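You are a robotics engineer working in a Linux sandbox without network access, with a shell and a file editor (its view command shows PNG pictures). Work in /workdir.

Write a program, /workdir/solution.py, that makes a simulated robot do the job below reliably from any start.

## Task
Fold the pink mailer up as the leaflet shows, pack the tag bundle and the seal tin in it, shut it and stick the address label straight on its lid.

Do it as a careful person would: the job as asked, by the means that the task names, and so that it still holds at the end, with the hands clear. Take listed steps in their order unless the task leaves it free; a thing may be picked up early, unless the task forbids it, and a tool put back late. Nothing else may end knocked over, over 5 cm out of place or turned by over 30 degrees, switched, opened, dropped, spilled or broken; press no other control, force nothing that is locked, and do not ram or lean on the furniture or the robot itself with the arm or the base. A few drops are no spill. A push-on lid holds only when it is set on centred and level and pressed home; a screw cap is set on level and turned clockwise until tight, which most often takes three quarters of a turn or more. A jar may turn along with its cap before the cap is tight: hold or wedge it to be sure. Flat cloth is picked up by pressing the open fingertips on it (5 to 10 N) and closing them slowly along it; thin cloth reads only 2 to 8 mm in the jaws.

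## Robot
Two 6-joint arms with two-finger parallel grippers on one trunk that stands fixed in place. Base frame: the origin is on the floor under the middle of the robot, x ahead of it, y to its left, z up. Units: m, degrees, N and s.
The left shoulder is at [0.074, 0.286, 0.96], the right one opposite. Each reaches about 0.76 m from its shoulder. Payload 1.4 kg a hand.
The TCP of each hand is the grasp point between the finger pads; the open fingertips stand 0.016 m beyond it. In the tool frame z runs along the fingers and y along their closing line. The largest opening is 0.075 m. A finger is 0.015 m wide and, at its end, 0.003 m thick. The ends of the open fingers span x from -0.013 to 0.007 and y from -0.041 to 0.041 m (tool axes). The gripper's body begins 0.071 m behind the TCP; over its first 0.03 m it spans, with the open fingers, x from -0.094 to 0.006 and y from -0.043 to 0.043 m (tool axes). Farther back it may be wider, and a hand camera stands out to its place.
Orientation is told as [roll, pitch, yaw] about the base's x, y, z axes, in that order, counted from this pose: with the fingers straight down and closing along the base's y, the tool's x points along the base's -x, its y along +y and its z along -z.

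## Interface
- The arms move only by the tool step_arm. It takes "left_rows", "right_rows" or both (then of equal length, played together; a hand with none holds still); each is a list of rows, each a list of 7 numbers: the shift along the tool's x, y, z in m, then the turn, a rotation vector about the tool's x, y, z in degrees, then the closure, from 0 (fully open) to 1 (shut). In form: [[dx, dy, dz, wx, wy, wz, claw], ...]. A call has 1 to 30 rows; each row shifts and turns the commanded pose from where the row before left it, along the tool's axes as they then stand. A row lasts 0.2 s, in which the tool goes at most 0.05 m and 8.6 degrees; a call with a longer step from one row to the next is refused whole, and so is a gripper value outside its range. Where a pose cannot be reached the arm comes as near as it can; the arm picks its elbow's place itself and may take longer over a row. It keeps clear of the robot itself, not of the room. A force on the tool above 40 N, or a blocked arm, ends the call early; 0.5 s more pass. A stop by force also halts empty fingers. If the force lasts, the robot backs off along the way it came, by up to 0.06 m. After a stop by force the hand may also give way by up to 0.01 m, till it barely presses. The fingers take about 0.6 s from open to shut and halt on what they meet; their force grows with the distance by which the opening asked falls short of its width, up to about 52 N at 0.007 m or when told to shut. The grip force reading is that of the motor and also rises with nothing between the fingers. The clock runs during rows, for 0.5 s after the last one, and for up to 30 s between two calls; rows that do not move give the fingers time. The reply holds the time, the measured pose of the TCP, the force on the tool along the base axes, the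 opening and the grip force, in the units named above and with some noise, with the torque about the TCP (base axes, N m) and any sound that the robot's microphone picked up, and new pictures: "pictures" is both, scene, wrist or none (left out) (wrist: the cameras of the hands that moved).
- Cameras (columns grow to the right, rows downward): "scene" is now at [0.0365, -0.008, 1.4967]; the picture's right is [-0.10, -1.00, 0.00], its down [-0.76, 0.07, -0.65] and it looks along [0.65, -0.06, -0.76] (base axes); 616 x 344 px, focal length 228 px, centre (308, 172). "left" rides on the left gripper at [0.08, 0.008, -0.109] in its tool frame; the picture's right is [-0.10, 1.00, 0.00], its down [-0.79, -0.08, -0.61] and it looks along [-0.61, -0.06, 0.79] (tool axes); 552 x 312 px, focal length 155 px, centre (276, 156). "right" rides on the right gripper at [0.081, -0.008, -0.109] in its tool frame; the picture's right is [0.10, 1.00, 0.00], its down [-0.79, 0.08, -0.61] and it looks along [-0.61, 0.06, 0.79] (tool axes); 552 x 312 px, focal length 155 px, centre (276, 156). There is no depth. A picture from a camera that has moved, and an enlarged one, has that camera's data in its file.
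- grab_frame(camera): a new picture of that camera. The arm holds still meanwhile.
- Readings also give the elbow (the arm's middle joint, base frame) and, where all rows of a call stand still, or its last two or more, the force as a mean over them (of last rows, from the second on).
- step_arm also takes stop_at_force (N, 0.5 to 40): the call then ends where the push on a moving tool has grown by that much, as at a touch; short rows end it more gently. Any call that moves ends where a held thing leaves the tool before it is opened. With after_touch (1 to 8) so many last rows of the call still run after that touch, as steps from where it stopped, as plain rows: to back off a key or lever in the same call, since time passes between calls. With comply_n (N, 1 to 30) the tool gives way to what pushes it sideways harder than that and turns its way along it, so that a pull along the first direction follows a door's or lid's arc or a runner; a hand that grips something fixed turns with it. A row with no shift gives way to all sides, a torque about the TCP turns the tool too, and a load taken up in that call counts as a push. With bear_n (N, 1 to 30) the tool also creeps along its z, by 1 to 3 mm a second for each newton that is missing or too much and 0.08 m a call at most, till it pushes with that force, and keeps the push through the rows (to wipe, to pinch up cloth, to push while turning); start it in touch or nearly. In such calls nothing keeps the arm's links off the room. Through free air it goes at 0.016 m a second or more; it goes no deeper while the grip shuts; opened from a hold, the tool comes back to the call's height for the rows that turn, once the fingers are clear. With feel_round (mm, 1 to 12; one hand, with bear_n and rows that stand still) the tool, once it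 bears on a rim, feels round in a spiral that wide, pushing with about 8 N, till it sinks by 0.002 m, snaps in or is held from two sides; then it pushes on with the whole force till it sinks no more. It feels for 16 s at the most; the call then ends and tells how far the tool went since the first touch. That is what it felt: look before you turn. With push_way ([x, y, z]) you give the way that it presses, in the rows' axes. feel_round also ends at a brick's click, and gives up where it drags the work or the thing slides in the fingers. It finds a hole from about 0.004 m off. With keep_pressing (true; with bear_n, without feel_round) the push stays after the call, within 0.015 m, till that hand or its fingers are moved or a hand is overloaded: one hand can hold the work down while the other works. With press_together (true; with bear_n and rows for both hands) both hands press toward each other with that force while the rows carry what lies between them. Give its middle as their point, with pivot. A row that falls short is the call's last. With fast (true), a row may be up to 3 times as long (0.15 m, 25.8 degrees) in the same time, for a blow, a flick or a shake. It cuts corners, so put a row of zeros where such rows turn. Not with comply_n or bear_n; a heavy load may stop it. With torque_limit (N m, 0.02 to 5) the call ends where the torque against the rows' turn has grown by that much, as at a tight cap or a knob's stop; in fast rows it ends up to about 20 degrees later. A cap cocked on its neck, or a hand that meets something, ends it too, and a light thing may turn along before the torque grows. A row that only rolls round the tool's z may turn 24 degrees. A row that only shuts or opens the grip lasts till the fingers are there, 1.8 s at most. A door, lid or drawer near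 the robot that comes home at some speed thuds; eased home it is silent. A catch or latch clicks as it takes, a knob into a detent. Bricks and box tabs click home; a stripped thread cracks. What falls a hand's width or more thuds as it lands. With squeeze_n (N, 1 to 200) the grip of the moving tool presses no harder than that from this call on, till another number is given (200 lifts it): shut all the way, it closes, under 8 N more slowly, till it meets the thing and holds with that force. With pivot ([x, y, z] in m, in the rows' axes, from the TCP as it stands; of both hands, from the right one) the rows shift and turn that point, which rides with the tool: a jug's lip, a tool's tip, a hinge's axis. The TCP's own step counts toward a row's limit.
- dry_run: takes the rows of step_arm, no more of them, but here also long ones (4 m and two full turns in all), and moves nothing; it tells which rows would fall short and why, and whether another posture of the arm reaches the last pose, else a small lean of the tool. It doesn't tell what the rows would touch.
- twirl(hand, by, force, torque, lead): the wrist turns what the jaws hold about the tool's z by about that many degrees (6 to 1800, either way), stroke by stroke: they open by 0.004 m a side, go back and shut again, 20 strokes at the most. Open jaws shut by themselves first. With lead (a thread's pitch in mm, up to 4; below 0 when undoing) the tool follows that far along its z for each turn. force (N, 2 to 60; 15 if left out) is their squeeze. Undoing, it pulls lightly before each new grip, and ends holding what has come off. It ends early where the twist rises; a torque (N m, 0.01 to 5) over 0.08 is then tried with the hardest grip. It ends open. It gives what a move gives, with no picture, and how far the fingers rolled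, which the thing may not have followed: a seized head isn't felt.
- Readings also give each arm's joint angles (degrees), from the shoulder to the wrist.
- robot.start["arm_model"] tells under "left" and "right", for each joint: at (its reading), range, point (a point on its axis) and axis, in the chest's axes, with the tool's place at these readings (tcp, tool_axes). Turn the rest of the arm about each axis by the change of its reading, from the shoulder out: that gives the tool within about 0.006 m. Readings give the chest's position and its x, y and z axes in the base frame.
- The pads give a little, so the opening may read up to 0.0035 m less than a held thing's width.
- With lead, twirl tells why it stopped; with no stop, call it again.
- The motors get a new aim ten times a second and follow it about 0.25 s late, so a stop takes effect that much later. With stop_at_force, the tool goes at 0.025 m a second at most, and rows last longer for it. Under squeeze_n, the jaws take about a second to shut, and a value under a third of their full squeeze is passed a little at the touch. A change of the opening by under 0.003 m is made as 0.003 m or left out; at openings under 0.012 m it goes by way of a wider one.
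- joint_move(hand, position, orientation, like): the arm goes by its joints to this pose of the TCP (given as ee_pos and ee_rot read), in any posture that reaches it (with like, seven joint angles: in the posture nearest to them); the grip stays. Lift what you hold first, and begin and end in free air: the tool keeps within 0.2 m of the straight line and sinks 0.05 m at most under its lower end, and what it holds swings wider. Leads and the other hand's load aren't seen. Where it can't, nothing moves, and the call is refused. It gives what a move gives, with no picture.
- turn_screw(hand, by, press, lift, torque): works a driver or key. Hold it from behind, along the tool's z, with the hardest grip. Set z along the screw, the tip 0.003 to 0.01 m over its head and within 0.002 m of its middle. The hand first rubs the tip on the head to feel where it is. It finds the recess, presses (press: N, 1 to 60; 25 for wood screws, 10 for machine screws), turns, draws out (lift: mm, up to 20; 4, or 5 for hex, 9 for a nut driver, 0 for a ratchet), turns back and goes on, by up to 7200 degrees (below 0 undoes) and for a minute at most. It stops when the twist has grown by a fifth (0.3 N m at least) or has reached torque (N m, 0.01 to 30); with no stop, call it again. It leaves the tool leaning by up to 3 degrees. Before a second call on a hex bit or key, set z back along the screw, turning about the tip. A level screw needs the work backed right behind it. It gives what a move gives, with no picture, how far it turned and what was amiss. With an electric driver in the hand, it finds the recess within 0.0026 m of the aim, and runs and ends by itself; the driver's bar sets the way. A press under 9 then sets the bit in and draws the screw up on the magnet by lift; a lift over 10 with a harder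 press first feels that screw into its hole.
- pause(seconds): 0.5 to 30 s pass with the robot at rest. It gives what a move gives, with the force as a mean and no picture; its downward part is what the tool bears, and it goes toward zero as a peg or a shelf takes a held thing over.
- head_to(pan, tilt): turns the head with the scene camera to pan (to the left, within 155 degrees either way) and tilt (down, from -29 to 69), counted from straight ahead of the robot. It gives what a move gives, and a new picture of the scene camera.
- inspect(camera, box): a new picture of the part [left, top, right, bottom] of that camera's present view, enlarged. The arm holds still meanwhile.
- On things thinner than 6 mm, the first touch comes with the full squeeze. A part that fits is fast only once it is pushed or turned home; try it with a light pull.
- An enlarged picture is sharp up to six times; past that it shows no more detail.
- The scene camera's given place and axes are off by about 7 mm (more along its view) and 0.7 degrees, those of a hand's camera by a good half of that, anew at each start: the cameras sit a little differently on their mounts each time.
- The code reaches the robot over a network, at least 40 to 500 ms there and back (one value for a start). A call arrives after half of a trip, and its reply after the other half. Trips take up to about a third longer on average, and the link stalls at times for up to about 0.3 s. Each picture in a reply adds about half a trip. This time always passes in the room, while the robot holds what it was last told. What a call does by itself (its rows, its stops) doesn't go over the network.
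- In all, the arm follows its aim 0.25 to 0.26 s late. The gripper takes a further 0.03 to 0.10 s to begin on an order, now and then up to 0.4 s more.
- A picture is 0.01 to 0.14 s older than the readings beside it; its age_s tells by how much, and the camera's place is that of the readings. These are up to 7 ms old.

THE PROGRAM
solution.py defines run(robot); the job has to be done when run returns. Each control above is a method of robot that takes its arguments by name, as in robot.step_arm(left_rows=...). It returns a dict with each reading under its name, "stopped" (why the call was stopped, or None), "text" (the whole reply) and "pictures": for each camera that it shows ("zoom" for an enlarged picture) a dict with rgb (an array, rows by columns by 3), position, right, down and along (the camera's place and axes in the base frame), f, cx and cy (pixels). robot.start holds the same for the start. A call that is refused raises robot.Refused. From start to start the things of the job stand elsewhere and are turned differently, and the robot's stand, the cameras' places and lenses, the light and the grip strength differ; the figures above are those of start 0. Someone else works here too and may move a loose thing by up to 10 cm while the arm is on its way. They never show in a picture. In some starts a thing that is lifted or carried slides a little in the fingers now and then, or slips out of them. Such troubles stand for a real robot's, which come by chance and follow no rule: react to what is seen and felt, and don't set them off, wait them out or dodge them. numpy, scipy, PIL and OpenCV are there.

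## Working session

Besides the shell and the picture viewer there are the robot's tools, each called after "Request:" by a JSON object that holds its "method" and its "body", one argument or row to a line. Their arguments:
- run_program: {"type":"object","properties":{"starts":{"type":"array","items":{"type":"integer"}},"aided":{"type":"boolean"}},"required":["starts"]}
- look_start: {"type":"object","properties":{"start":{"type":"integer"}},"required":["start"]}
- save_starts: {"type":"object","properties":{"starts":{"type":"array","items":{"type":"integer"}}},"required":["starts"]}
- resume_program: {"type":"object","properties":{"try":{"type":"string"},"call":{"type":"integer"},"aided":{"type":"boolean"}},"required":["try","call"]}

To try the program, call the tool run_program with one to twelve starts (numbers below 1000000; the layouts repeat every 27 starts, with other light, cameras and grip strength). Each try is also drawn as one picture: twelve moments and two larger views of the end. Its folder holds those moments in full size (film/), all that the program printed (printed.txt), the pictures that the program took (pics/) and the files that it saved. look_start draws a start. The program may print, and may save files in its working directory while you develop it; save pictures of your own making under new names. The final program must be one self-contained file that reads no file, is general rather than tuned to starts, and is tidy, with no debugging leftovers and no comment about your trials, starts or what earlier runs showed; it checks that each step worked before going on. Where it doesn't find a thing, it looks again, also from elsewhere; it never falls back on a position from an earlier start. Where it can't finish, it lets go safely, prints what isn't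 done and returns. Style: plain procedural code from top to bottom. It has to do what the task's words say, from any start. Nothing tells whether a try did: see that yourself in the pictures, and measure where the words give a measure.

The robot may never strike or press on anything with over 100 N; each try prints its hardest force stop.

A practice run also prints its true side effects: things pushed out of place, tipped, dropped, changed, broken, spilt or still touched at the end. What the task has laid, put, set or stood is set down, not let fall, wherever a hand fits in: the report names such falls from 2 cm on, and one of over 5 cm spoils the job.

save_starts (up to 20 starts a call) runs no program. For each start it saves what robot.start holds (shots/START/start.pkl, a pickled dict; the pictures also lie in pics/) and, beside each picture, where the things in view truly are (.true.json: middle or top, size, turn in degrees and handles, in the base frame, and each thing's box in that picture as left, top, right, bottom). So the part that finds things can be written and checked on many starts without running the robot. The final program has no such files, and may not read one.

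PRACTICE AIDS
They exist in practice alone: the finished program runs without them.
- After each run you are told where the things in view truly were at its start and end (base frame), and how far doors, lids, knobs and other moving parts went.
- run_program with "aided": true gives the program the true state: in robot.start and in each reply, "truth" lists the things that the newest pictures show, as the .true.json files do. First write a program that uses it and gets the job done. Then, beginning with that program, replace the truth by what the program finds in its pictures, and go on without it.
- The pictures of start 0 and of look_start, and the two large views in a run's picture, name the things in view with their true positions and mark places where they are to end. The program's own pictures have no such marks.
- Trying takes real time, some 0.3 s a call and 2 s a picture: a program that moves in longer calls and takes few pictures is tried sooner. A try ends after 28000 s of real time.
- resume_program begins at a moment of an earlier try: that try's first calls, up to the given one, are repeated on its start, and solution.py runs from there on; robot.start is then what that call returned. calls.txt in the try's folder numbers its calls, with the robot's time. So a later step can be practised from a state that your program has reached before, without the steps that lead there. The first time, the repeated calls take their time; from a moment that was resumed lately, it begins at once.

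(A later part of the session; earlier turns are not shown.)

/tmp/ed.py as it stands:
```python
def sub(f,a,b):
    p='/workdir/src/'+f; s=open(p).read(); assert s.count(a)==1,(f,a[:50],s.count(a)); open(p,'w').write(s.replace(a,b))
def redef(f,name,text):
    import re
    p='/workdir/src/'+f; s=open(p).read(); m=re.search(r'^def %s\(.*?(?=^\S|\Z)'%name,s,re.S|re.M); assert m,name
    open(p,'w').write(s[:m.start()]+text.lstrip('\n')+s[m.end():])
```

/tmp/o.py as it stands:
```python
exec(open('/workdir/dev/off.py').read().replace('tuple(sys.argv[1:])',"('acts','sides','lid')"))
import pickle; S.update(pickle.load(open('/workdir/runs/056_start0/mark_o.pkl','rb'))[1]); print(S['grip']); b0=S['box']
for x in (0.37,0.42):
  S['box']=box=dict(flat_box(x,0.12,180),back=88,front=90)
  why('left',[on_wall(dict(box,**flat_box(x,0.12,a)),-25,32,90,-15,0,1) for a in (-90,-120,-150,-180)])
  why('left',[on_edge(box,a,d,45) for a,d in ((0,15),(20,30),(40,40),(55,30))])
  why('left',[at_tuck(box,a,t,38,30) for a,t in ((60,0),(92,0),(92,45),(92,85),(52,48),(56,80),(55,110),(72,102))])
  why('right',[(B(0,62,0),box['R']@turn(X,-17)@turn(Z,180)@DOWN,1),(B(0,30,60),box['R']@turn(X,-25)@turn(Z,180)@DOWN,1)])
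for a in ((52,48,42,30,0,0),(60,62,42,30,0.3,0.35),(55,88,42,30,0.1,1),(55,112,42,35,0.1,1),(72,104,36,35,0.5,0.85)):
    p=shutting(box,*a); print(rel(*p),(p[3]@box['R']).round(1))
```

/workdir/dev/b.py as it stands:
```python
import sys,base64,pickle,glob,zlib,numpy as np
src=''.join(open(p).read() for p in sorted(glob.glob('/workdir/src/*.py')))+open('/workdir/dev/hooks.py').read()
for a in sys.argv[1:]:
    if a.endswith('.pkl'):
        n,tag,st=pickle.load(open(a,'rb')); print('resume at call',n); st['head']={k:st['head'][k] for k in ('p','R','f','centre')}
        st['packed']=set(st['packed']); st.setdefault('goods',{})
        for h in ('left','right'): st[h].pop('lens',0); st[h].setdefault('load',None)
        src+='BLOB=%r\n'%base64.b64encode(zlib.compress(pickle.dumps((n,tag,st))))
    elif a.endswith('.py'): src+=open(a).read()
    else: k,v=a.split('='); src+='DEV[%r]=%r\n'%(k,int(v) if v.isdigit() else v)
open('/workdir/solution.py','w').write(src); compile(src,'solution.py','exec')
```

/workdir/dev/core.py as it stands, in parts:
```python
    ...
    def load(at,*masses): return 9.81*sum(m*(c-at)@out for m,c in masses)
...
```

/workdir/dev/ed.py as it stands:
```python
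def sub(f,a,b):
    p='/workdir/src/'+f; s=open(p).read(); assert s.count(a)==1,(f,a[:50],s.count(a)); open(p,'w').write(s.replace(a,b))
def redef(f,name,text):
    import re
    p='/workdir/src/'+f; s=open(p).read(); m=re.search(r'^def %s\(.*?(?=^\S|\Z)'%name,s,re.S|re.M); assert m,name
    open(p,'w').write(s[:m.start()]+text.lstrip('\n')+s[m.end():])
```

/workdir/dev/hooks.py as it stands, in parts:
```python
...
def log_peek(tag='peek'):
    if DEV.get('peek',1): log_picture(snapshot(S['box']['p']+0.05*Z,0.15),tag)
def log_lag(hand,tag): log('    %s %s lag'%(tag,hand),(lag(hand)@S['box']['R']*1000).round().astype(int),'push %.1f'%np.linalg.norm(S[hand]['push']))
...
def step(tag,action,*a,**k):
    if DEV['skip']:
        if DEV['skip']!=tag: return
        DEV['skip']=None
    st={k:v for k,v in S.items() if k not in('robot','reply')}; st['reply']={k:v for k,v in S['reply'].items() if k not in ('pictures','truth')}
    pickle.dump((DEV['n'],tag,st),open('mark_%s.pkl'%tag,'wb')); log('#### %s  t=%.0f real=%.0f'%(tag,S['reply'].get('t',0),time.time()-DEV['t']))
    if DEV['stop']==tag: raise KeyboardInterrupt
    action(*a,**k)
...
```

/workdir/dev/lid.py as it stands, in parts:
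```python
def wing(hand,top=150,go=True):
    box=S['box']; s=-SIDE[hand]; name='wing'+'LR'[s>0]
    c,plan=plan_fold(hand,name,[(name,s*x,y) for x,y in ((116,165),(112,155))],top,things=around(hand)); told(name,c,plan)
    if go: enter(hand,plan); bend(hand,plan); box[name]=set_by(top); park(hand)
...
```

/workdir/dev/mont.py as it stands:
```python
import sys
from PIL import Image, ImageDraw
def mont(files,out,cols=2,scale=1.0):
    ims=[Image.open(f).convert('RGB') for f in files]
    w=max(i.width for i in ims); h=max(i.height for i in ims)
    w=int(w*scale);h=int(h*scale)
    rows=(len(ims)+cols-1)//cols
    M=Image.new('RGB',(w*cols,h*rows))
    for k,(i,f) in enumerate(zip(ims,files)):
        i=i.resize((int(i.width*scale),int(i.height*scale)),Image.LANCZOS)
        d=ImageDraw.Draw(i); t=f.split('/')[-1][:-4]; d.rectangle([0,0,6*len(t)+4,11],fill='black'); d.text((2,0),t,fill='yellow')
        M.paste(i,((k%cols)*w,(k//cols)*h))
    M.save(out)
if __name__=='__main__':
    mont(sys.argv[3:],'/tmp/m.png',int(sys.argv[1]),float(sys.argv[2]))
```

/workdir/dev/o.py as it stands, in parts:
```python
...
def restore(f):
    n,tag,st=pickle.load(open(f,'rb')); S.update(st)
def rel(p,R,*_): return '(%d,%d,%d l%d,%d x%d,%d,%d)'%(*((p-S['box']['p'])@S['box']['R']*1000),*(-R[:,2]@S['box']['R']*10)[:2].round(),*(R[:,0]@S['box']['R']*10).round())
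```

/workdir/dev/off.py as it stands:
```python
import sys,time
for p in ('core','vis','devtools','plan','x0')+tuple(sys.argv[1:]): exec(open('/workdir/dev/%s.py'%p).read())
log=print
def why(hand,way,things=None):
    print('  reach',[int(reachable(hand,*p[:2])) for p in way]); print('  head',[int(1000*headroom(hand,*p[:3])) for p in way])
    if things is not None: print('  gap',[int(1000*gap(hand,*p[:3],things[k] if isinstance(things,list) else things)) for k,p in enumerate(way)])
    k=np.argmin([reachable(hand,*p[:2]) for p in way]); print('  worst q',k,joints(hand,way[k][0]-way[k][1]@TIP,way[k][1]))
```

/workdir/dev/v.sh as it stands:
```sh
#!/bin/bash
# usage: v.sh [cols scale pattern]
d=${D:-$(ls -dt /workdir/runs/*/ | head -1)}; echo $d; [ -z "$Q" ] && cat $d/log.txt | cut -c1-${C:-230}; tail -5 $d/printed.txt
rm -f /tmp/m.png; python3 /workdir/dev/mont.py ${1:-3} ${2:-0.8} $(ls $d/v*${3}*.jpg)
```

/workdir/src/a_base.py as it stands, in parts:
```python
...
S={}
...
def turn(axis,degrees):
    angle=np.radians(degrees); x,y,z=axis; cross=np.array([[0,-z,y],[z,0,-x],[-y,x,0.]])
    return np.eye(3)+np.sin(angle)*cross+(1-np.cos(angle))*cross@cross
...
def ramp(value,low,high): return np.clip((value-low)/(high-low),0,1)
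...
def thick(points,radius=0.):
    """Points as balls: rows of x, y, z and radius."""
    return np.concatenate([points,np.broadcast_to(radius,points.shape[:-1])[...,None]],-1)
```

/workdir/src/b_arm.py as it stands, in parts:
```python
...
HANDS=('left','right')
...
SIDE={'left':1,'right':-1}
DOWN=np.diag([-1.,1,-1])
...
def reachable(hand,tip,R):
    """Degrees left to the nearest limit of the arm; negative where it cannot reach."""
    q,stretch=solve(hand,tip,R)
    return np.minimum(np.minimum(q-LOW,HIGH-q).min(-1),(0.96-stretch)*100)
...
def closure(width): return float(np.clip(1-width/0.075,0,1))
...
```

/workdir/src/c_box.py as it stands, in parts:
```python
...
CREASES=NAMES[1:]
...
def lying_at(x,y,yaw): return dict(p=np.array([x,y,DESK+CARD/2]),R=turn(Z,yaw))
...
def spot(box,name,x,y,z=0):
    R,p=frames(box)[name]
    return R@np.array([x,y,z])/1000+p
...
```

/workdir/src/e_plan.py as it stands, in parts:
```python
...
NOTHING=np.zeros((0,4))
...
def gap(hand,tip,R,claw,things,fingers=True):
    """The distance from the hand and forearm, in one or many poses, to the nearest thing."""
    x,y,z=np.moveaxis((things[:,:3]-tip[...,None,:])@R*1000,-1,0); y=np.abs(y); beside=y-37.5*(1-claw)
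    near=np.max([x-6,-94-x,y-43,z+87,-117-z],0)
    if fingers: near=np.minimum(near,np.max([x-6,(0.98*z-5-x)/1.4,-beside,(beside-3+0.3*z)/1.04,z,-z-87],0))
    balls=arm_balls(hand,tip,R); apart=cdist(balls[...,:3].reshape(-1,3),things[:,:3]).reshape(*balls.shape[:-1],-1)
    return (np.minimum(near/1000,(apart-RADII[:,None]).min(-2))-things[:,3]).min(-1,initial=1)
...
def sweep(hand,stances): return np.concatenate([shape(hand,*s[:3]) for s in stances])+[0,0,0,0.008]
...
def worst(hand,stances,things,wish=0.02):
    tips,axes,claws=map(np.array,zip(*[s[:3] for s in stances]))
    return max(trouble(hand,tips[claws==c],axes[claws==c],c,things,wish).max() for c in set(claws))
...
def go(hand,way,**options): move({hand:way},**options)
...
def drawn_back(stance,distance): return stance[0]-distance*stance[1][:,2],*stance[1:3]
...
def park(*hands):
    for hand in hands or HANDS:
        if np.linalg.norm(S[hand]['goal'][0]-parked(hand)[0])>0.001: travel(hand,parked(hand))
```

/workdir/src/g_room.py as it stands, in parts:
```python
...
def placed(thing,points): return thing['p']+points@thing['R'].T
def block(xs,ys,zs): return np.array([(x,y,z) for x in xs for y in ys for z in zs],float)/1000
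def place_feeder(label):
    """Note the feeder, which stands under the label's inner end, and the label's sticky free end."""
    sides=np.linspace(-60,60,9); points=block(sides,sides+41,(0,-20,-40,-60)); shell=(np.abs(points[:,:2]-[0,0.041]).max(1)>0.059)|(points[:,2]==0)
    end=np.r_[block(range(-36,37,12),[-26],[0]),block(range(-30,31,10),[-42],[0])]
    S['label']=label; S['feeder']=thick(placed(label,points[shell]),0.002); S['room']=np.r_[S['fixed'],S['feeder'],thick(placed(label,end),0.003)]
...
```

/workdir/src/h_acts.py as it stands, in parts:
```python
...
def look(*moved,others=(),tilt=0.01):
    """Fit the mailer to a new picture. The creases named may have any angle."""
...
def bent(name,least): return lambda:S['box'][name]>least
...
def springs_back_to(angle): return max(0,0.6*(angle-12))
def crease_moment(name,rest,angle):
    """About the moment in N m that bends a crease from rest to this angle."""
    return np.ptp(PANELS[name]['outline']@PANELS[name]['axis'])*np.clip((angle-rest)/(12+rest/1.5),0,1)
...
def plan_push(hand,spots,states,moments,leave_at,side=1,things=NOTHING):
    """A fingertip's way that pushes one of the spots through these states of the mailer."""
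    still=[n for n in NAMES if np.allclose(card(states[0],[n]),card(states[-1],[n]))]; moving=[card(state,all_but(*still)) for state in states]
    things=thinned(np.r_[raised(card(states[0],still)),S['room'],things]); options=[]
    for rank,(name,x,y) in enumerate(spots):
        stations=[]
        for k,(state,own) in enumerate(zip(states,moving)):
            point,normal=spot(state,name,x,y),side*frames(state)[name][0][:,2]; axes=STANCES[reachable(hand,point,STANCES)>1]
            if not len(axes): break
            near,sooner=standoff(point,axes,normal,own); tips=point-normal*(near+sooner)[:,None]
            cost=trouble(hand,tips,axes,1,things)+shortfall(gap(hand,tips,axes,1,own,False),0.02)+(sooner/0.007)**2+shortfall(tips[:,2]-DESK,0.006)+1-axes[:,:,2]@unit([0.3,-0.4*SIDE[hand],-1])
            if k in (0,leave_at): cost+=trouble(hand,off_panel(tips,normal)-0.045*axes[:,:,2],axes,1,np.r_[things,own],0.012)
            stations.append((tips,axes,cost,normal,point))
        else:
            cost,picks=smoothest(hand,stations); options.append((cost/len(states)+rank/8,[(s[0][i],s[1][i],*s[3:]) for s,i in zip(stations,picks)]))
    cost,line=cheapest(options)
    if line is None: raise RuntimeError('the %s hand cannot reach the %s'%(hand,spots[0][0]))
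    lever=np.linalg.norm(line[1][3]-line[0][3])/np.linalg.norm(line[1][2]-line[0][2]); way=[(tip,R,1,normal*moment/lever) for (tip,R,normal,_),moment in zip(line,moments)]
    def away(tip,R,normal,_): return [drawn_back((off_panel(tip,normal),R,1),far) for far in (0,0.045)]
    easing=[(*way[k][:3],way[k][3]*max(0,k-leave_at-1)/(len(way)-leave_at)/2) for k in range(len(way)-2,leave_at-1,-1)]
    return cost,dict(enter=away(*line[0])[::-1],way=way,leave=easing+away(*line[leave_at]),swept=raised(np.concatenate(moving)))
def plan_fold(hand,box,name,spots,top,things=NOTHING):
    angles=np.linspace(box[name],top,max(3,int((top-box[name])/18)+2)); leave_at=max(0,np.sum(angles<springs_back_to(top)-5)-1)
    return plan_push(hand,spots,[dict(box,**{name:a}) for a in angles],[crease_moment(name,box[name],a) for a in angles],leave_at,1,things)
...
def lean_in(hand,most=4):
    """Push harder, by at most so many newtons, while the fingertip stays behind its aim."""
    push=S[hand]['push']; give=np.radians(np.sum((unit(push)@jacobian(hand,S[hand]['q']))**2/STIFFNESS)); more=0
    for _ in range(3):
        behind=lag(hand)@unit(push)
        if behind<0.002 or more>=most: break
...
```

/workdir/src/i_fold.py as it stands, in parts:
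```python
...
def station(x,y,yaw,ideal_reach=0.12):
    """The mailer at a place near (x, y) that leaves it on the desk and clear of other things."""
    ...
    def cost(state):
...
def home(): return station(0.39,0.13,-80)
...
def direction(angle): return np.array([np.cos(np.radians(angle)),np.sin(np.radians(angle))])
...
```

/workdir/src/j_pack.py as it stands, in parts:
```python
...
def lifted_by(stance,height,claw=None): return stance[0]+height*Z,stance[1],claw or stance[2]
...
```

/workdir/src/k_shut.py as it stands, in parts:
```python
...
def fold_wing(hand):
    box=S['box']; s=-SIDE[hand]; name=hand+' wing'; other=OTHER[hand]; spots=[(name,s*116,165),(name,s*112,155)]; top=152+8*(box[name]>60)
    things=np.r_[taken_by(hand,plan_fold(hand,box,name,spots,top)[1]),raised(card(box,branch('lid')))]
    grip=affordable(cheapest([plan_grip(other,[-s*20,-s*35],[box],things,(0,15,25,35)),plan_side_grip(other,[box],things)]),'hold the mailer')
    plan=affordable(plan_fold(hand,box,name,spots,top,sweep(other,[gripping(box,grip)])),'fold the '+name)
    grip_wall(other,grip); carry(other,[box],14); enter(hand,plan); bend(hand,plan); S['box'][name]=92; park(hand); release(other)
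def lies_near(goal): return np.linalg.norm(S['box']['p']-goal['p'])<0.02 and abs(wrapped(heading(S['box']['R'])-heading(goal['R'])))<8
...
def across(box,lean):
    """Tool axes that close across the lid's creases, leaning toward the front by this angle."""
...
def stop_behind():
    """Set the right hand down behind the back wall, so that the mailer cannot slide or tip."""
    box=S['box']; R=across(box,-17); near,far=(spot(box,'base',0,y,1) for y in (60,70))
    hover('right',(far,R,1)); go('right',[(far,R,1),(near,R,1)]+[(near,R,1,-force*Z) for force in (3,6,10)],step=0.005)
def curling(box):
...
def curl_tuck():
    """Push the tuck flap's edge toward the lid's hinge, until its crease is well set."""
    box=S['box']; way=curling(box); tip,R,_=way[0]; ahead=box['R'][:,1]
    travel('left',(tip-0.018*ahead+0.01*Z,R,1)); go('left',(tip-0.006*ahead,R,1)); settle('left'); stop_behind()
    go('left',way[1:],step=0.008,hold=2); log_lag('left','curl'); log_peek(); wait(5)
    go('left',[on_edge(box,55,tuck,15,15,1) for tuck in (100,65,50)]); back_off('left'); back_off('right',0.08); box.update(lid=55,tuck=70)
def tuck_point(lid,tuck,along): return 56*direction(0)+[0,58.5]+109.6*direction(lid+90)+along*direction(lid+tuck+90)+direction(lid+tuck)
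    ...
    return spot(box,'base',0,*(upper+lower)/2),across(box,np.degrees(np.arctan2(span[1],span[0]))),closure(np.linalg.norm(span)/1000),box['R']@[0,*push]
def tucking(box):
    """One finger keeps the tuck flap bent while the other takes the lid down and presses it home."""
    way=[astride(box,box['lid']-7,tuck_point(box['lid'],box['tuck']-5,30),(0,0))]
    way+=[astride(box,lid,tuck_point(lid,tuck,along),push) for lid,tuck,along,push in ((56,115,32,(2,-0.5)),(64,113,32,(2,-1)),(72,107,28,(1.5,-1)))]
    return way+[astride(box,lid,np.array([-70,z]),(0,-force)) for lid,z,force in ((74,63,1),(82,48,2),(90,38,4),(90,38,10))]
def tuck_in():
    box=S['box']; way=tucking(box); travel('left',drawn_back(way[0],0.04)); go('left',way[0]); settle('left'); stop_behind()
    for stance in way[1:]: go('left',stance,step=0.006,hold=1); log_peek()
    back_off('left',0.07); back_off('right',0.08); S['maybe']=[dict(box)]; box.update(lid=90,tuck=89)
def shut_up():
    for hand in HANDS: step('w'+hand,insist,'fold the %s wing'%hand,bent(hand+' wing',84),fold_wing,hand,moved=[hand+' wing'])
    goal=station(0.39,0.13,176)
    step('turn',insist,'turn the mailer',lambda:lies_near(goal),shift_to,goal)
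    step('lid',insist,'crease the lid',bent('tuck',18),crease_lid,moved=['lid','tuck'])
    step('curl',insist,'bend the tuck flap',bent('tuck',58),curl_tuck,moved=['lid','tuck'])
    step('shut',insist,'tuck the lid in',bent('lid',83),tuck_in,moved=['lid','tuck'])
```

```bash
cd /workdir; python3 - <<'E'
exec(open('/workdir/dev/o.py').read())
restore('runs/078_start0/mark_wleft.pkl')
box=S['box']; print({k:round(v) for k,v in box.items() if k in CREASES})
for hand in HANDS:
    s=-SIDE[hand]; name=hand+' wing'; spots=[(name,s*116,165),(name,s*112,155)]
    c,plan=plan_fold(hand,box,name,spots,152)
    print(hand,c); print(' '.join(rel(*w) for w in plan['enter'])); print(' '.join(rel(*w) for w in plan['way'])); print(' '.join(rel(*w) for w in plan['leave']))
E
python3 dev/mont.py 2 1 runs/078_start0/v452* runs/078_start0/v459*; grep -h 'wingR 0' runs/056_start0/log.txt
```

```text
{'front': 88, 'back': 88, 'lid': 0, 'tuck': 0, 'right front ear': 90, 'right back ear': 90, 'right wall': 92, 'right rim': 89, 'right lining': 90, 'right wing': 0, 'left front ear': 90, 'left back ear': 90, 'left wall': 89, 'left rim': 92, 'left lining': 88, 'left wing': 11}
left 0.21604715410054748
(-151,60,136 l-7,-3 x7,-6,5) (-119,74,108 l-7,-3 x7,-6,5)
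(-117,62,108 l-7,-3 x7,-6,5) (-114,47,109 l-7,-3 x7,-3,7) (-108,36,109 l-7,-3 x6,0,8) (-100,28,110 l-7,-3 x6,0,8) (-89,23,110 l-7,-3 x6,0,8) (-76,21,110 l-7,-3 x6,0,8) (-65,23,110 l-7,-3 x6,0,8) (-54,29,110 l-7,-3 x6,0,8) (-46,37,109 l-7,-3 x6,0,8)
(-54,29,110 l-7,-3 x6,0,8) (-65,23,110 l-7,-3 x6,0,8) (-76,21,110 l-7,-3 x6,0,8) (-89,23,110 l-7,-3 x6,0,8) (-100,28,110 l-7,-3 x6,0,8) (-111,33,109 l-7,-3 x6,0,8) (-143,19,137 l-7,-3 x6,0,8)
right 0.30236481032894336
(150,73,135 l8,-2 x-1,-10,-2) (116,82,108 l8,-2 x-1,-10,-2)
(116,70,108 l8,-2 x-1,-10,-2) (116,56,109 l8,-2 x-1,-10,-2) (113,44,109 l8,-2 x-1,-10,-2) (106,34,109 l8,-2 x1,-9,-5) (95,26,110 l8,-2 x3,-7,-7) (86,22,110 l8,-2 x5,-4,-8) (74,21,110 l8,-2 x6,-1,-8) (63,24,110 l8,-2 x6,-1,-8) (54,29,109 l7,-4 x7,0,-7) (46,38,109 l7,-4 x7,0,-7)
(54,29,109 l7,-4 x7,0,-7) (63,24,110 l8,-2 x6,-1,-8) (74,21,110 l8,-2 x6,-1,-8) (86,22,110 l8,-2 x5,-4,-8) (95,26,110 l8,-2 x3,-7,-7) (106,30,109 l8,-2 x3,-7,-7) (140,21,137 l8,-2 x3,-7,-7)
[254] wingR 0.40 L38 [4, 1, 0, 0, 0, 0, 0, 0, 0, 0] [0.5, 0.3, 0.3, 0.3, 0.3, 0.3, 0.3, 0.3, 0.3, 0.7] (116,73,108 l9,-2 x1,-9) (85,25,111 l9,-2 x2,-7) (47,40,110 l9,-2 x4,0)
```

View /tmp/m.png

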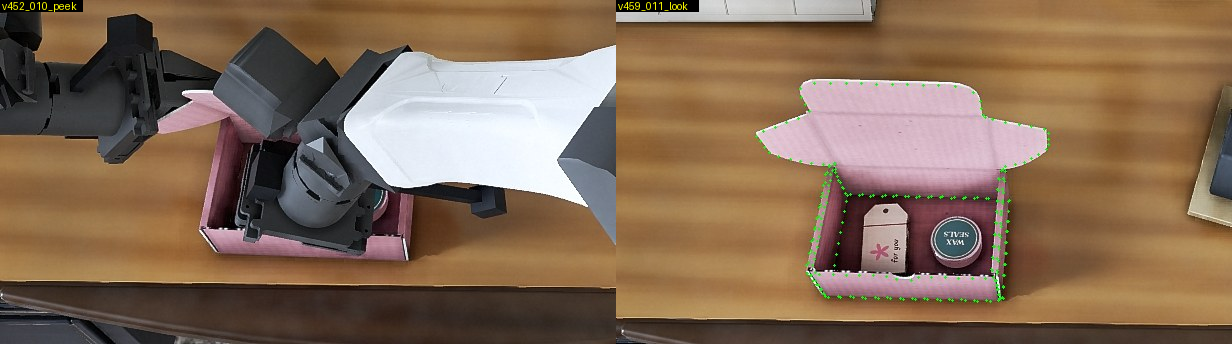

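```bash
cd /workdir; python3 - <<'E'
exec(open('/workdir/dev/ed.py').read())
sub('h_acts.py',"lever=np.linalg.norm(line[1][3]-line[0][3])/np.linalg.norm(line[1][2]-line[0][2]); way","lever=np.median([np.linalg.norm(b[3]-a[3])/np.linalg.norm(b[2]-a[2]) for a,b in zip(line,line[1:])]); way")
redef('h_acts.py','plan_fold','''
def bending(box,name,angle):
    """The mailer while one crease is pushed to an angle; the lid gives way under a wing."""
    give=np.interp(angle,[60,100,150],[15,4,-8])*ramp(angle-box[name],0,20) if 'wing' in name else 0
    return dict(box,lid=box['lid']+give,**{name:angle}) if give else dict(box,**{name:angle})
def plan_fold(hand,box,name,spots,top,things=NOTHING):
    angles=np.linspace(box[name],top,max(3,int((top-box[name])/18)+2)); leave_at=max(0,np.sum(angles<springs_back_to(top)-5)-1)
    return plan_push(hand,spots,[bending(box,name,a) for a in angles],[crease_moment(name,box[name],a) for a in angles],leave_at,1,things)
''')
sub('k_shut.py',"spots=[(name,s*116,165),(name,s*112,155)]","spots=[(name,s*114,158),(name,s*111,152)]")
sub('k_shut.py',"moved=[hand+' wing'])","moved=[hand+' wing','lid'])")
E
python3 dev/b.py runs/078_start0/mark_wleft.pkl
```

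```text
resume at call 440
```

Request:
{"method": "resume_program", "body": {
  "try": "078_start0",
  "call": 440,
  "aided": true
}}

```text
start 0: the program ran to its end; ended at 1198 s after 111 calls; force stops 0; side effects: none; picture: runs/079_start0/film.png
truly, at the start (base frame, m): pink mailer middle [0.428, 0.124, 0.751], turned -103.0 degrees; tag bundle middle [0.436, -0.348, 0.768], turned -18.0 degrees; pink mailer inside top [0.432, 0.123, 0.752], turned -103.0 degrees; seal tin middle [0.412, -0.421, 0.767], turned -18.0 degrees; address label middle [0.464, -0.262, 0.834], turned -18.0 degrees; pink mailer right front ear middle [0.322, 0.038, 0.751], turned to -0.0 degrees (shut 90.0, open 0.0); pink mailer front wall middle [0.345, 0.143, 0.751], turned to 0.0 degrees (shut 90.0, open 0.0); pink mailer right outer wall middle [0.401, 0.012, 0.751], turned to -0.0 degrees (shut 90.0, open 0.0); pink mailer right wall top middle [0.394, -0.019, 0.751], turned to 0.0 degrees (shut 90.0, open 0.0); pink mailer right inner wall middle [0.387, -0.049, 0.751], turned to 0.0 degrees (shut 90.0, open 0.0); pink mailer right back ear middle [0.484, -0.001, 0.751], turned to 0.0 degrees (shut 90.0, open 0.0); pink mailer left front ear middle [0.371, 0.248, 0.751], turned to -0.0 degrees (shut 90.0, open 0.0); pink mailer back wall middle [0.511, 0.104, 0.751], turned to -0.0 degrees (shut 90.0, open 0.0); pink mailer left outer wall middle [0.454, 0.236, 0.751], turned to -0.0 degrees (shut 90.0, open 0.0); pink mailer left wall top middle [0.461, 0.266, 0.751], turned to 0.0 degrees (shut 90.0, open 0.0); label feeder middle [0.476, -0.223, 0.796], turned -18.0 degrees
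truly, at the end (base frame, m): pink mailer middle [0.386, 0.112, 0.751], turned 174.0 degrees; tag bundle middle [0.418, 0.109, 0.761], turned -90.0 degrees; pink mailer inside top [0.386, 0.108, 0.752], turned 174.0 degrees; seal tin middle [0.347, 0.115, 0.76], turned -7.0 degrees; address label middle [0.464, -0.262, 0.834], turned -18.0 degrees; pink mailer tuck flap middle [0.393, 0.173, 0.86], turned to 53.9 degrees (shut 90.0, open 0.0); swap goods board middle [0.45, -0.305, 0.754], turned -18.0 degrees; pink mailer right lid wing middle [0.313, 0.124, 0.822], turned to 100.1 degrees (shut 90.0, open 0.0); label feeder middle [0.476, -0.223, 0.796], turned -18.0 degrees; pink mailer front wall middle [0.392, 0.167, 0.78], turned to 91.0 degrees (shut 90.0, open 0.0); pink mailer right wall top middle [0.303, 0.12, 0.809], turned to 88.3 degrees (shut 90.0, open 0.0); pink mailer right outer wall middle [0.301, 0.121, 0.78], turned to 89.6 degrees (shut 90.0, open 0.0); pink mailer right inner wall middle [0.305, 0.12, 0.781], turned to 91.6 degrees (shut 90.0, open 0.0); pink mailer lid middle [0.385, 0.103, 0.839], turned to 55.7 degrees (shut 90.0, open 0.0)
truly, parts that move: pink mailer right front ear turns from 90 (shut) to 0 (open) degrees: -0 at the start, -0 to 89.5 on the way, 89.5 at the end; pink mailer front wall turns from 90 (shut) to 0 (open) degrees: 0 at the start, 0 to 91.5 on the way, 91 at the end; pink mailer right outer wall turns from 90 (shut) to 0 (open) degrees: -0 at the start, -0 to 89.6 on the way, 89.6 at the end; pink mailer right wall top turns from 90 (shut) to 0 (open) degrees: 0 at the start, 0 to 88.5 on the way, 88.3 at the end; pink mailer right inner wall turns from 90 (shut) to 0 (open) degrees: 0 at the start, 0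 to 91.9 on the way, 91.6 at the end; pink mailer right back ear turns from 90 (shut) to 0 (open) degrees: 0 at the start, 0 to 89.5 on the way, 89.5 at the end; pink mailer left front ear turns from 90 (shut) to 0 (open) degrees: -0 at the start, -0 to 89.5 on the way, 89.5 at the end; pink mailer back wall turns from 90 (shut) to 0 (open) degrees: -0 at the start, -0 to 91.5 on the way, 91.3 at the end
```

```bash
cd /workdir; C=170 dev/v.sh 4 0.6 | grep -v '^  \+[~^F]\| == \|sight\|held thing'
```

```text
/workdir/runs/079_start0/
[440] #### wleft  t=940 real=58
[440] hold the mailer cost 1.1
[440] fold the left wing cost 0.1
[444] grip right front [ 0.035 -0.088  0.   ] opening 0.0015
[450]     bend left lag [ 0 -7  0] push 2.6
[451]     peek T(382 144 751 -91 t0)  front 88 lid -6 RFE 90 RBE 90 RW 90 RR 88 RL 92 LR 91 LL 90 LG 167
[458]   look (385 148 -90 t0) 0.82 T(382 144 751 -91 t0)  LG 99
[458] #### wright  t=989 real=157
[458] hold the mailer cost 4.9
[458] fold the right wing cost 0.2
[462] grip left front [-0.035 -0.088  0.   ] opening 0.0015
[468]     bend right lag [ 3 -7 -7] push 2.5
[469]     peek T(379 144 751 -92 t0)  front 89 back 88 lid -7 RBE 90 RR 88 RL 92 RG 170 LW 90 LR 91 LL 90
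[476]   look (383 148 -91 t0) 0.81 T(379 144 751 -92 t0)  RG ?/103 LG 99
[476] #### turn  t=1038 real=264
[476] move the mailer cost 0.9
[480] grip left front [-0.025 -0.088  0.   ] opening 0.0015
[486]   look (394 131 176 t0) 0.73 T(390 127 751 175 t0)  RG 100 LG ?/101
[486] #### lid  t=1062 real=299
[491]     lid left lag [ 0 -2  0] push 1.0
[492]     peek T(390 126 751 175 t0)  front 89 lid 88 tuck 5 RW 90 RR 88 RL 92 RG 100 LW 90 LR 91 LL 90 LG 98
[497]     hold right lag [ 1 -2  1] push 12.0
[502]     peek T(390 121 751 175 t0)  front 92 back 92 lid 86 tuck 74 RR 88 RL 92 RG 100 LW 90 LR 90 LL 90 LG 98
[508]   look (392 126 175 t0) 0.68 T(388 122 751 174 t0)  lid 56/60 tuck 39/30 RG 100/104 LG 98
[508] #### curl  t=1114 real=383
[516]     curl left lag [ 2 15  5] push 3.1
[517]     peek T(387 116 751 174 t0)  front 91 back 90 lid 50 tuck 114 RBE 90 RR 88 RL 92 RG 100 LR 90 LL 90 LG 98
[524]   look (391 120 175 t0) 0.69 T(387 116 751 174 t0)  lid 55 tuck 67/62 RG 100 LG ?/102
[524] #### shut  t=1155 real=439
[534]     peek T(386 110 751 174 t0)  front 91 back 90 lid 64 tuck 99 RBE 90 RR 88 RL 92 RG 100 LR 90 LL 90 LG 98
[536]     peek T(386 110 751 174 t0)  front 91 back 90 lid 72 tuck 93 RBE 90 RR 88 RL 92 RG 100 LR 90 LL 90 LG 98
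[538]     peek T(386 110 751 174 t0)  front 91 back 90 lid 78 tuck 88 RBE 90 RR 88 RL 92 RG 100 LR 90 LL 90 LG 98
[540]     peek T(386 110 751 174 t0)  front 91 back 91 lid 77 tuck 67 RBE 90 RR 88 RL 92 RG 100 LR 90 LL 90 LG 98
[542]     peek T(386 110 751 174 t0)  front 91 back 91 lid 84 tuck 67 RBE 90 RR 88 RL 92 RG 100 LR 90 LL 90 LG 98
[544]     peek T(386 111 751 174 t0)  front 91 back 91 lid 87 tuck 56 RBE 90 RR 88 RL 92 RG 100 LR 90 LL 90 LG 98
[546]     peek T(386 111 751 174 t0)  front 91 back 91 lid 88 tuck 51 RBE 90 RR 88 RL 92 RG 100 LR 90 LL 90 LG 98
[551]   look (390 116 175 t0) 0.67 T(386 112 751 174 t0)  lid 56/60 tuck 54/48 RG 100 LG ?/102
[551] FAILED             ^^^^^^^^^^^^^^^^^^^^^^^^^^^^^^^^^^^^^
RuntimeError: could not tuck the lid in
```

```bash
cd /workdir/runs/079_start0; python3 ../../dev/mont.py 3 0.8 v502* v508* v517* v534* v538* v551*
```

```text
(no output)
```

View /tmp/m.png

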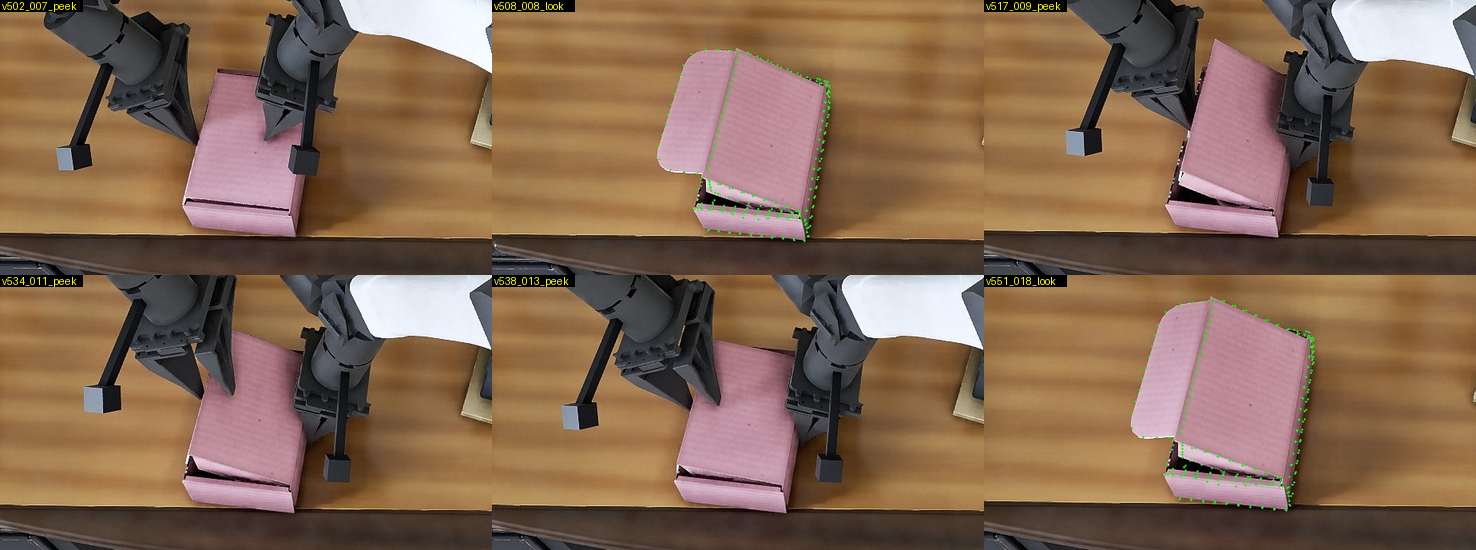

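```bash
cd /workdir; python3 - <<'E'
exec(open('/workdir/dev/ed.py').read())
redef('k_shut.py','astride','''
def astride(box,lid,lower,push,before=32):
    """Open jaws with one fingertip on the lid, so far before its end, and the other at this (y, z) in mm."""
    upper=[56,58.5]+(109.6-before)*direction(lid+90)+direction(lid); span=upper-lower
    return spot(box,'base',0,*(upper+lower)/2),across(box,np.degrees(np.arctan2(span[1],span[0]))),closure(np.linalg.norm(span)/1000),box['R']@[0,*push]
''')
redef('k_shut.py','tucking','''
def tucking(box):
    """The jaws close on the lid's end to keep the tuck flap bent, take it down and press it home."""
    stations=((box['lid']-8,box['tuck']-6,40,(0,0)),(45,95,40,(1.5,0)),(46,128,40,(2.5,0)),(54,128,40,(2.5,-0.5)),(62,122,37,(2,-1)),(70,107,28,(1.5,-1)))
    way=[astride(box,lid,tuck_point(lid,tuck,along),push,along) for lid,tuck,along,push in stations]
    return way+[astride(box,lid,np.array([-70,z]),(0,-force)) for lid,z,force in ((74,63,1),(82,48,2),(90,38,4),(90,38,10))]
''')
sub('k_shut.py','for y in (60,70))','for y in (55,70))')
sub('k_shut.py',"go('left',way[1:],step=0.008,hold=2); log_lag('left','curl')","go('left',way[1:],step=0.008,hold=2); lean_in('left',2); log_lag('left','curl')")
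sub('k_shut.py',"for stance in way[1:]: go('left',stance,step=0.006,hold=1); log_peek()","for stance in way[1:]: go('left',stance,step=0.006,hold=1); log_lag('left','tuck'); log_peek()")
redef('k_shut.py','shut_up','''
def shut_lid():
    if S['box']['tuck']<58: curl_tuck(); park(); look('lid','tuck')
    tuck_in()
def shut_up():
    for hand in HANDS: step('w'+hand,insist,'fold the %s wing'%hand,bent(hand+' wing',84),fold_wing,hand,moved=[hand+' wing','lid'])
    goal=station(0.39,0.13,176)
    step('turn',insist,'turn the mailer',lambda:lies_near(goal),shift_to,goal)
    step('lid',insist,'crease the lid',bent('tuck',18),crease_lid,moved=['lid','tuck'])
    step('curl',insist,'tuck the lid in',bent('lid',83),shut_lid,moved=['lid','tuck'])
''')
E
python3 dev/b.py runs/079_start0/mark_curl.pkl
```

```text
resume at call 508
```

Request:
{"method": "resume_program", "body": {
  "try": "079_start0",
  "call": 508,
  "aided": true
}}

```text
start 0: the program ran to its end; ended at 1184 s after 29 calls; force stops 0; side effects: none; picture: runs/080_start0/film.png
truly, at the start (base frame, m): pink mailer middle [0.428, 0.124, 0.751], turned -103.0 degrees; tag bundle middle [0.436, -0.348, 0.768], turned -18.0 degrees; pink mailer inside top [0.432, 0.123, 0.752], turned -103.0 degrees; seal tin middle [0.412, -0.421, 0.767], turned -18.0 degrees; address label middle [0.464, -0.262, 0.834], turned -18.0 degrees; pink mailer right front ear middle [0.322, 0.038, 0.751], turned to -0.0 degrees (shut 90.0, open 0.0); pink mailer front wall middle [0.345, 0.143, 0.751], turned to 0.0 degrees (shut 90.0, open 0.0); pink mailer right outer wall middle [0.401, 0.012, 0.751], turned to -0.0 degrees (shut 90.0, open 0.0); pink mailer right wall top middle [0.394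, -0.019, 0.751], turned to 0.0 degrees (shut 90.0, open 0.0); pink mailer right inner wall middle [0.387, -0.049, 0.751], turned to 0.0 degrees (shut 90.0, open 0.0); pink mailer right back ear middle [0.484, -0.001, 0.751], turned to 0.0 degrees (shut 90.0, open 0.0); pink mailer left front ear middle [0.371, 0.248, 0.751], turned to -0.0 degrees (shut 90.0, open 0.0); pink mailer back wall middle [0.511, 0.104, 0.751], turned to -0.0 degrees (shut 90.0, open 0.0); pink mailer left outer wall middle [0.454, 0.236, 0.751], turned to -0.0 degrees (shut 90.0, open 0.0); pink mailer left wall top middle [0.461, 0.266, 0.751], turned to 0.0 degrees (shut 90.0, open 0.0); label feeder middle [0.476, -0.223, 0.796], turned -18.0 degrees
truly, at the end (base frame, m): pink mailer middle [0.386, 0.122, 0.751], turned 174.0 degrees; tag bundle middle [0.416, 0.117, 0.761], turned -90.0 degrees; pink mailer inside top [0.385, 0.118, 0.752], turned 174.0 degrees; seal tin middle [0.346, 0.123, 0.76], turned -7.0 degrees; address label middle [0.464, -0.262, 0.834], turned -18.0 degrees; pink mailer tuck flap middle [0.391, 0.176, 0.861], turned to 67.5 degrees (shut 90.0, open 0.0); swap goods board middle [0.45, -0.305, 0.754], turned -18.0 degrees; pink mailer right lid wing middle [0.313, 0.132, 0.826], turned to 100.1 degrees (shut 90.0, open 0.0); pink mailer front wall middle [0.392, 0.178, 0.78], turned to 89.7 degrees (shut 90.0, open 0.0); label feeder middle [0.476, -0.223, 0.796], turned -18.0 degrees; pink mailer right wall top middle [0.302, 0.131, 0.809], turned to 88.4 degrees (shut 90.0, open 0.0); pink mailer right outer wall middle [0.3, 0.131, 0.78], turned to 89.6 degrees (shut 90.0, open 0.0); pink mailer right inner wall middle [0.305, 0.131, 0.781], turned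 to 91.6 degrees (shut 90.0, open 0.0); pink mailer lid middle [0.384, 0.11, 0.842], turned to 53.4 degrees (shut 90.0, open 0.0); pink mailer right back ear middle [0.299, 0.1, 0.778], turned to 89.5 degrees (shut 90.0, open 0.0); pink mailer left lid wing middle [0.46, 0.117, 0.826], turned to 98.5 degrees (shut 90.0, open 0.0)
truly, parts that move: pink mailer right front ear turns from 90 (shut) to 0 (open) degrees: -0 at the start, -0 to -0 on the way, -0 at the end; pink mailer front wall turns from 90 (shut) to 0 (open) degrees: 0 at the start, 0 to 91.5 on the way, 89.7 at the end; pink mailer right outer wall turns from 90 (shut) to 0 (open) degrees: -0 at the start, -0 to 89.6 on the way, 89.6 at the end; pink mailer right wall top turns from 90 (shut) to 0 (open) degrees: 0 at the start, 0 to 88.5 on the way, 88.4 at the end; pink mailer right inner wall turns from 90 (shut) to 0 (open) degrees: 0 at the start, 0 to 91.9 on the way, 91.6 at the end; pink mailer right back ear turns from 90 (shut) to 0 (open) degrees: 0 at the start, 0 to 89.5 on the way, 89.5 at the end; pink mailer left front ear turns from 90 (shut) to 0 (open) degrees: -0 at the start, -0 to -0 on the way, -0 at the end; pink mailer back wall turns from 90 (shut) to 0 (open) degrees: -0 at the start, -0 to 91.5 on the way, 90 at the end
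While trying to tuck the lid in, the arms were stopped: out of reach.
```

```bash
cd /workdir; C=170 dev/v.sh 4 0.6 | grep -v '^  \+[~^F]\| == \|sight\|held thing' | sed 's/R[BF]E.*//'
```

```text
/workdir/runs/080_start0/
[508] #### curl  t=1114 real=317
[518]     curl left lag [ 4 22  8] push 5.1
[519]     peek T(388 122 751 174 t0)  front 91 back 90 lid 53 tuck 114 
[526] poor look 0.64 T(386 122 751 174 t0)  lid 53 tuck 68/64 RG 100 LG 98
[527]   look (391 126 175 t0) 0.76 T(386 122 751 174 t0)  lid 53 tuck 68 RG 100 LG 98/102
[531] STOP ['right hand out of reach, approached as far as the arm can: row 24 (row 24: the arm would meet the other arm; short by 0.009 m and 0.0 degrees)']
[531] SNAG the arms were stopped: out of reach
[537]   look (389 126 175 t0) 0.67 T(386 122 751 174 t0)  lid 53 tuck 68/64 RG 100 LG 98/103
[537] FAILED             ^^^^^^^^^^^^^^^^^^^^^^^^^^^^^^^^^^^^^
RuntimeError: could not tuck the lid in

While trying to tuck the lid in, the arms were stopped: out of reach.
```

```bash
cd /workdir; python3 - <<'E'
exec(open('/workdir/dev/ed.py').read())
sub('k_shut.py',"top=152+8*(box[name]>60)","top=143+8*(box[name]>60)")
sub('k_shut.py',"; lean_in('left',2); log_lag('left','curl')","; log_lag('left','curl')")
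redef('k_shut.py','tucking','''
def tucking(box):
    """The jaws close on the lid's end to keep the tuck flap bent, take it down and press it home."""
    stations=((box['lid'],max(box['tuck'],178-2*box['lid']),38,(0,0)),(48,95,40,(1.5,0)),(47,121,40,(2.5,0)),(54,121,40,(2.5,-0.5)),(62,118,37,(2,-1)),(70,107,28,(1.5,-1)))
    way=[astride(box,lid,tuck_point(lid,tuck,along),push,along) for lid,tuck,along,push in stations]
    return way+[astride(box,lid,np.array([-70,z]),(0,-force)) for lid,z,force in ((74,63,1),(82,48,2),(90,38,4),(90,38,10))]
''')
exec(open('/workdir/dev/o.py').read())
restore('runs/079_start0/mark_curl.pkl')
for x,y,yaw in ((0.39,0.13,176),(0.39,0.13,170),(0.39,0.13,184),(0.41,0.13,176),(0.37,0.13,176),(0.39,0.10,176),(0.39,0.16,176),(0.39,0.19,176)):
    box=S['box']=dict(S['box'],lid=53,tuck=68,**lying_at(x,y,yaw))
    stop=(spot(box,'base',0,55,1),across(box,-17),1); th=sweep('right',[stop])-[0,0,0,0.008]
    old=astride(box,45,tuck_point(45,62,40),(0,0),40); old2=astride(box,48,tuck_point(48,57,30),(0,0))
    way=[old,old2,drawn_back(tucking(box)[0],0.04)]+tucking(box)+curling(dict(box,tuck=35))
    print(x,y,yaw,'R reach %d'%reachable('right',*stop[:2]),'gap',[int(1000*gap('left',*w[:3],th)) for w in way],'reach',min(int(reachable('left',*w[:2])) for w in way))
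E
```

```text
0.39 0.13 176 R reach 42 gap [-21, -13, 17, 6, 12, 28, 35, 43, 57, 55, 60, 62, 62, 45, 40, 49, 66, 54] reach 16
0.39 0.13 170 R reach 51 gap [-25, -17, 14, 2, 9, 26, 35, 43, 57, 53, 60, 62, 62, 42, 37, 46, 63, 53] reach 18
0.39 0.13 184 R reach 30 gap [-16, -9, 22, 11, 17, 30, 35, 43, 57, 55, 60, 62, 62, 46, 41, 53, 67, 54] reach 14
0.41 0.13 176 R reach 32 gap [-21, -13, 18, 7, 13, 29, 35, 43, 57, 55, 60, 62, 62, 46, 40, 50, 67, 54] reach 14
0.37 0.13 176 R reach 51 gap [-22, -14, 17, 5, 11, 28, 35, 43, 57, 55, 60, 62, 62, 45, 39, 48, 65, 54] reach 18
0.39 0.1 176 R reach 51 gap [-20, -12, 19, 7, 14, 30, 35, 43, 57, 55, 60, 62, 62, 46, 41, 51, 67, 54] reach 13
0.39 0.16 176 R reach 29 gap [-23, -15, 16, 4, 11, 27, 35, 43, 57, 55, 60, 62, 62, 44, 38, 48, 65, 54] reach 19
0.39 0.19 176 R reach 14 gap [-24, -16, 15, 3, 10, 26, 35, 43, 57, 54, 60, 62, 62, 43, 37, 47, 64, 54] reach 21
```

```bash
cd /workdir; cat > /tmp/t1.py <<'E'
exec(open('/workdir/dev/o.py').read())
restore('runs/079_start0/mark_curl.pkl'); lay=pickle.load(open('/tmp/lay.pkl','rb')); S['fixed']=NOTHING
azs=np.arange(-110,111,10)
def pinch(F,p,a,tilt,roll):
    R=F@turn(Z,a)@turn(X,tilt)@turn(Z,roll)@DOWN; return p+F@[np.interp(a,[-90,-40,0,40,90],[-14,-12,0,12,14])/1000,-0.034,0],R,0.6
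for k in sorted(lay):
    p,F,yaw=lay[k]; place_feeder(dict(p=p,R=F)); s=''
    board=thick(placed(S['label'],block(range(-85,86,17),range(-205,116,20),[-75])))
    for hand in HANDS:
        t=''
        for a in azs:
            ok=[tilt for tilt in (35,45,55,65,75) for roll in (0,180) if worst(hand,[(w:=pinch(F,p,a,tilt,roll)),drawn_back(w,0.04),lifted_by(w,0.05)],np.r_[S['feeder'],board],0.012)<4]
            t+=str(max(ok)//10) if ok else '.'
        s+='  %s %s'%(hand[0],t)
    print('%2d'%k,p[:2].round(2),'%4d'%yaw,s)
print('place: heading of tool in world, -180..180 by 10')
for x,y in ((0.39,0.11),(0.43,0.11),(0.47,0.11),(0.39,0.18),(0.39,0.04)):
  for hand in HANDS:
    for roll in (0,180):
        t=''
        for h in range(-180,180,10):
            ok=[tilt for tilt in (35,45,55,65,75) if worst(hand,[(w:=(np.array([x-0.02,y,0.812])-0.033*turn(Z,h)[:,0],turn(Z,h-90)@turn(X,tilt)@turn(Z,roll)@DOWN,1)),drawn_back(w,0.03),lifted_by(w,0.06)],NOTHING)<4]
            t+=str(max(ok)//10) if ok else '.'
        print(x,y,hand[0],'%3d'%roll,t[:18],t[18:])
E
python3 /tmp/t1.py
```

```text
 0 [ 0.46 -0.26]  -18   l .......................  r ..555667777653.........
 1 [ 0.48 -0.18]   33   l .......................  r ..7777763..............
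 2 [ 0.46 -0.26]   75   l .......................  r ..64...................
 3 [ 0.43 -0.3 ] -165   l .........77777777......  r ..........45777776544..
 4 [ 0.55 -0.13]   81   l .......................  r .......................
 5 [ 0.53 -0.21]   19   l .......................  r ..7777775..............
 6 [ 0.57 -0.09]   38   l .......................  r ..77777................
 7 [ 0.52 -0.23] -171   l ..........777777777....  r .............67777766..
 8 [ 0.49 -0.25] -178   l ...........777777777...  r .............57777776..
 9 [ 0.49 -0.22]   29   l .......................  r ..7777763..............
10 [ 0.53 -0.19] -106   l ....777777777..........  r .......67777766677.....
11 [ 0.71 -0.23] -179   l .......................  r ................77777..
12 [ 0.4  -0.25]   19   l .......................  r ..567777653............
13 [ 0.59 -0.17]    5   l .......................  r ..77777777.............
14 [ 0.55 -0.21]  -75   l ..77777777.............  r .....3777766777773.....
15 [ 0.45 -0.21]   47   l .......................  r ..777753...............
16 [ 0.44 -0.35]  144   l ..............7777777..  r ...............467777..
17 [ 0.55 -0.26]  -12   l .......................  r ..666777777............
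18 [ 0.59 -0.29]  -24   l .......................  r ..766777777............
19 [ 0.52 -0.14]    8   l .......................  r ..667777775............
20 [ 0.4  -0.22]   53   l .......................  r ..777653...............
21 [ 0.56 -0.1 ]  109   l ...................77..  r .......................
22 [ 0.62 -0.09]   20   l .......................  r ..777777...............
23 [ 0.51 -0.26]  122   l ...................77..  r ....................7..
24 [ 0.64 -0.23]  163   l ...............77.777..  r .................7777..
25 [ 0.46 -0.35] -177   l ..........777777777....  r ...........4677777665..
26 [ 0.56 -0.27]   87   l .......................  r .......................
place: heading of tool in world, -180..180 by 10
0.39 0.11 l   0 .............44444 4544553...........
0.39 0.11 l 180 ......457777654444 ..................
0.39 0.11 r   0 .................. ...4556777775.....
0.39 0.11 r 180 .................5 4444456677........
0.43 0.11 l   0 .............54555 5567753...........
0.43 0.11 l 180 .......46777766544 ..................
0.43 0.11 r   0 .................. ..6666777777......
0.43 0.11 r 180 .................5 555556677.........
0.47 0.11 l   0 .............66566 667775............
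0.47 0.11 l 180 .......36777776656 6.................
0.47 0.11 r   0 .................. ..677777777.......
0.47 0.11 r 180 .................7 666667777.........
0.39 0.18 l   0 ..............3334 454455543.........
0.39 0.18 l 180 ......346777654433 3.................
0.39 0.18 r   0 .................. ....55677777......
0.39 0.18 r 180 .................. .444456677........
0.39 0.04 l   0 ............554444 45444.............
0.39 0.04 l 180 ......56777765444. ..................
0.39 0.04 r   0 .................. ...4556777776.....
0.39 0.04 r 180 ...............445 44444556..........
```

```bash
cd /workdir; ls runs/062_start0 runs/064_start0 | tr '\n' ' '; python3 dev/mont.py 3 0.8 $(ls runs/062_start0/v*{pre,in,shut,held}*.jpg | head -6)
```

```text
runs/062_start0: calls.txt film film.png log.txt mark_v.pkl mark_w.pkl pics printed.txt solution.py v353_01_leaf.jpg v359_02_pre.jpg v364_03_in.jpg v365_04_in.jpg v367_05_shut.jpg v368_06_shut.jpg v370_07_up.jpg v372_08_up.jpg v374_09_up.jpg v376_10_up.jpg v377_11_held.jpg  runs/064_start0: calls.txt film film.png log.txt mark_y.pkl pics printed.txt solution.py v395_01_pressed.jpg v397_02_open.jpg v399_03_out.jpg v401_04_out.jpg v403_05_out.jpg v406_06_free.jpg v412_07_p.jpg v417_08_p.jpg v424_09_p.jpg v431_10_p.jpg v438_11_p.jpg v441_12_end.jpg 
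```

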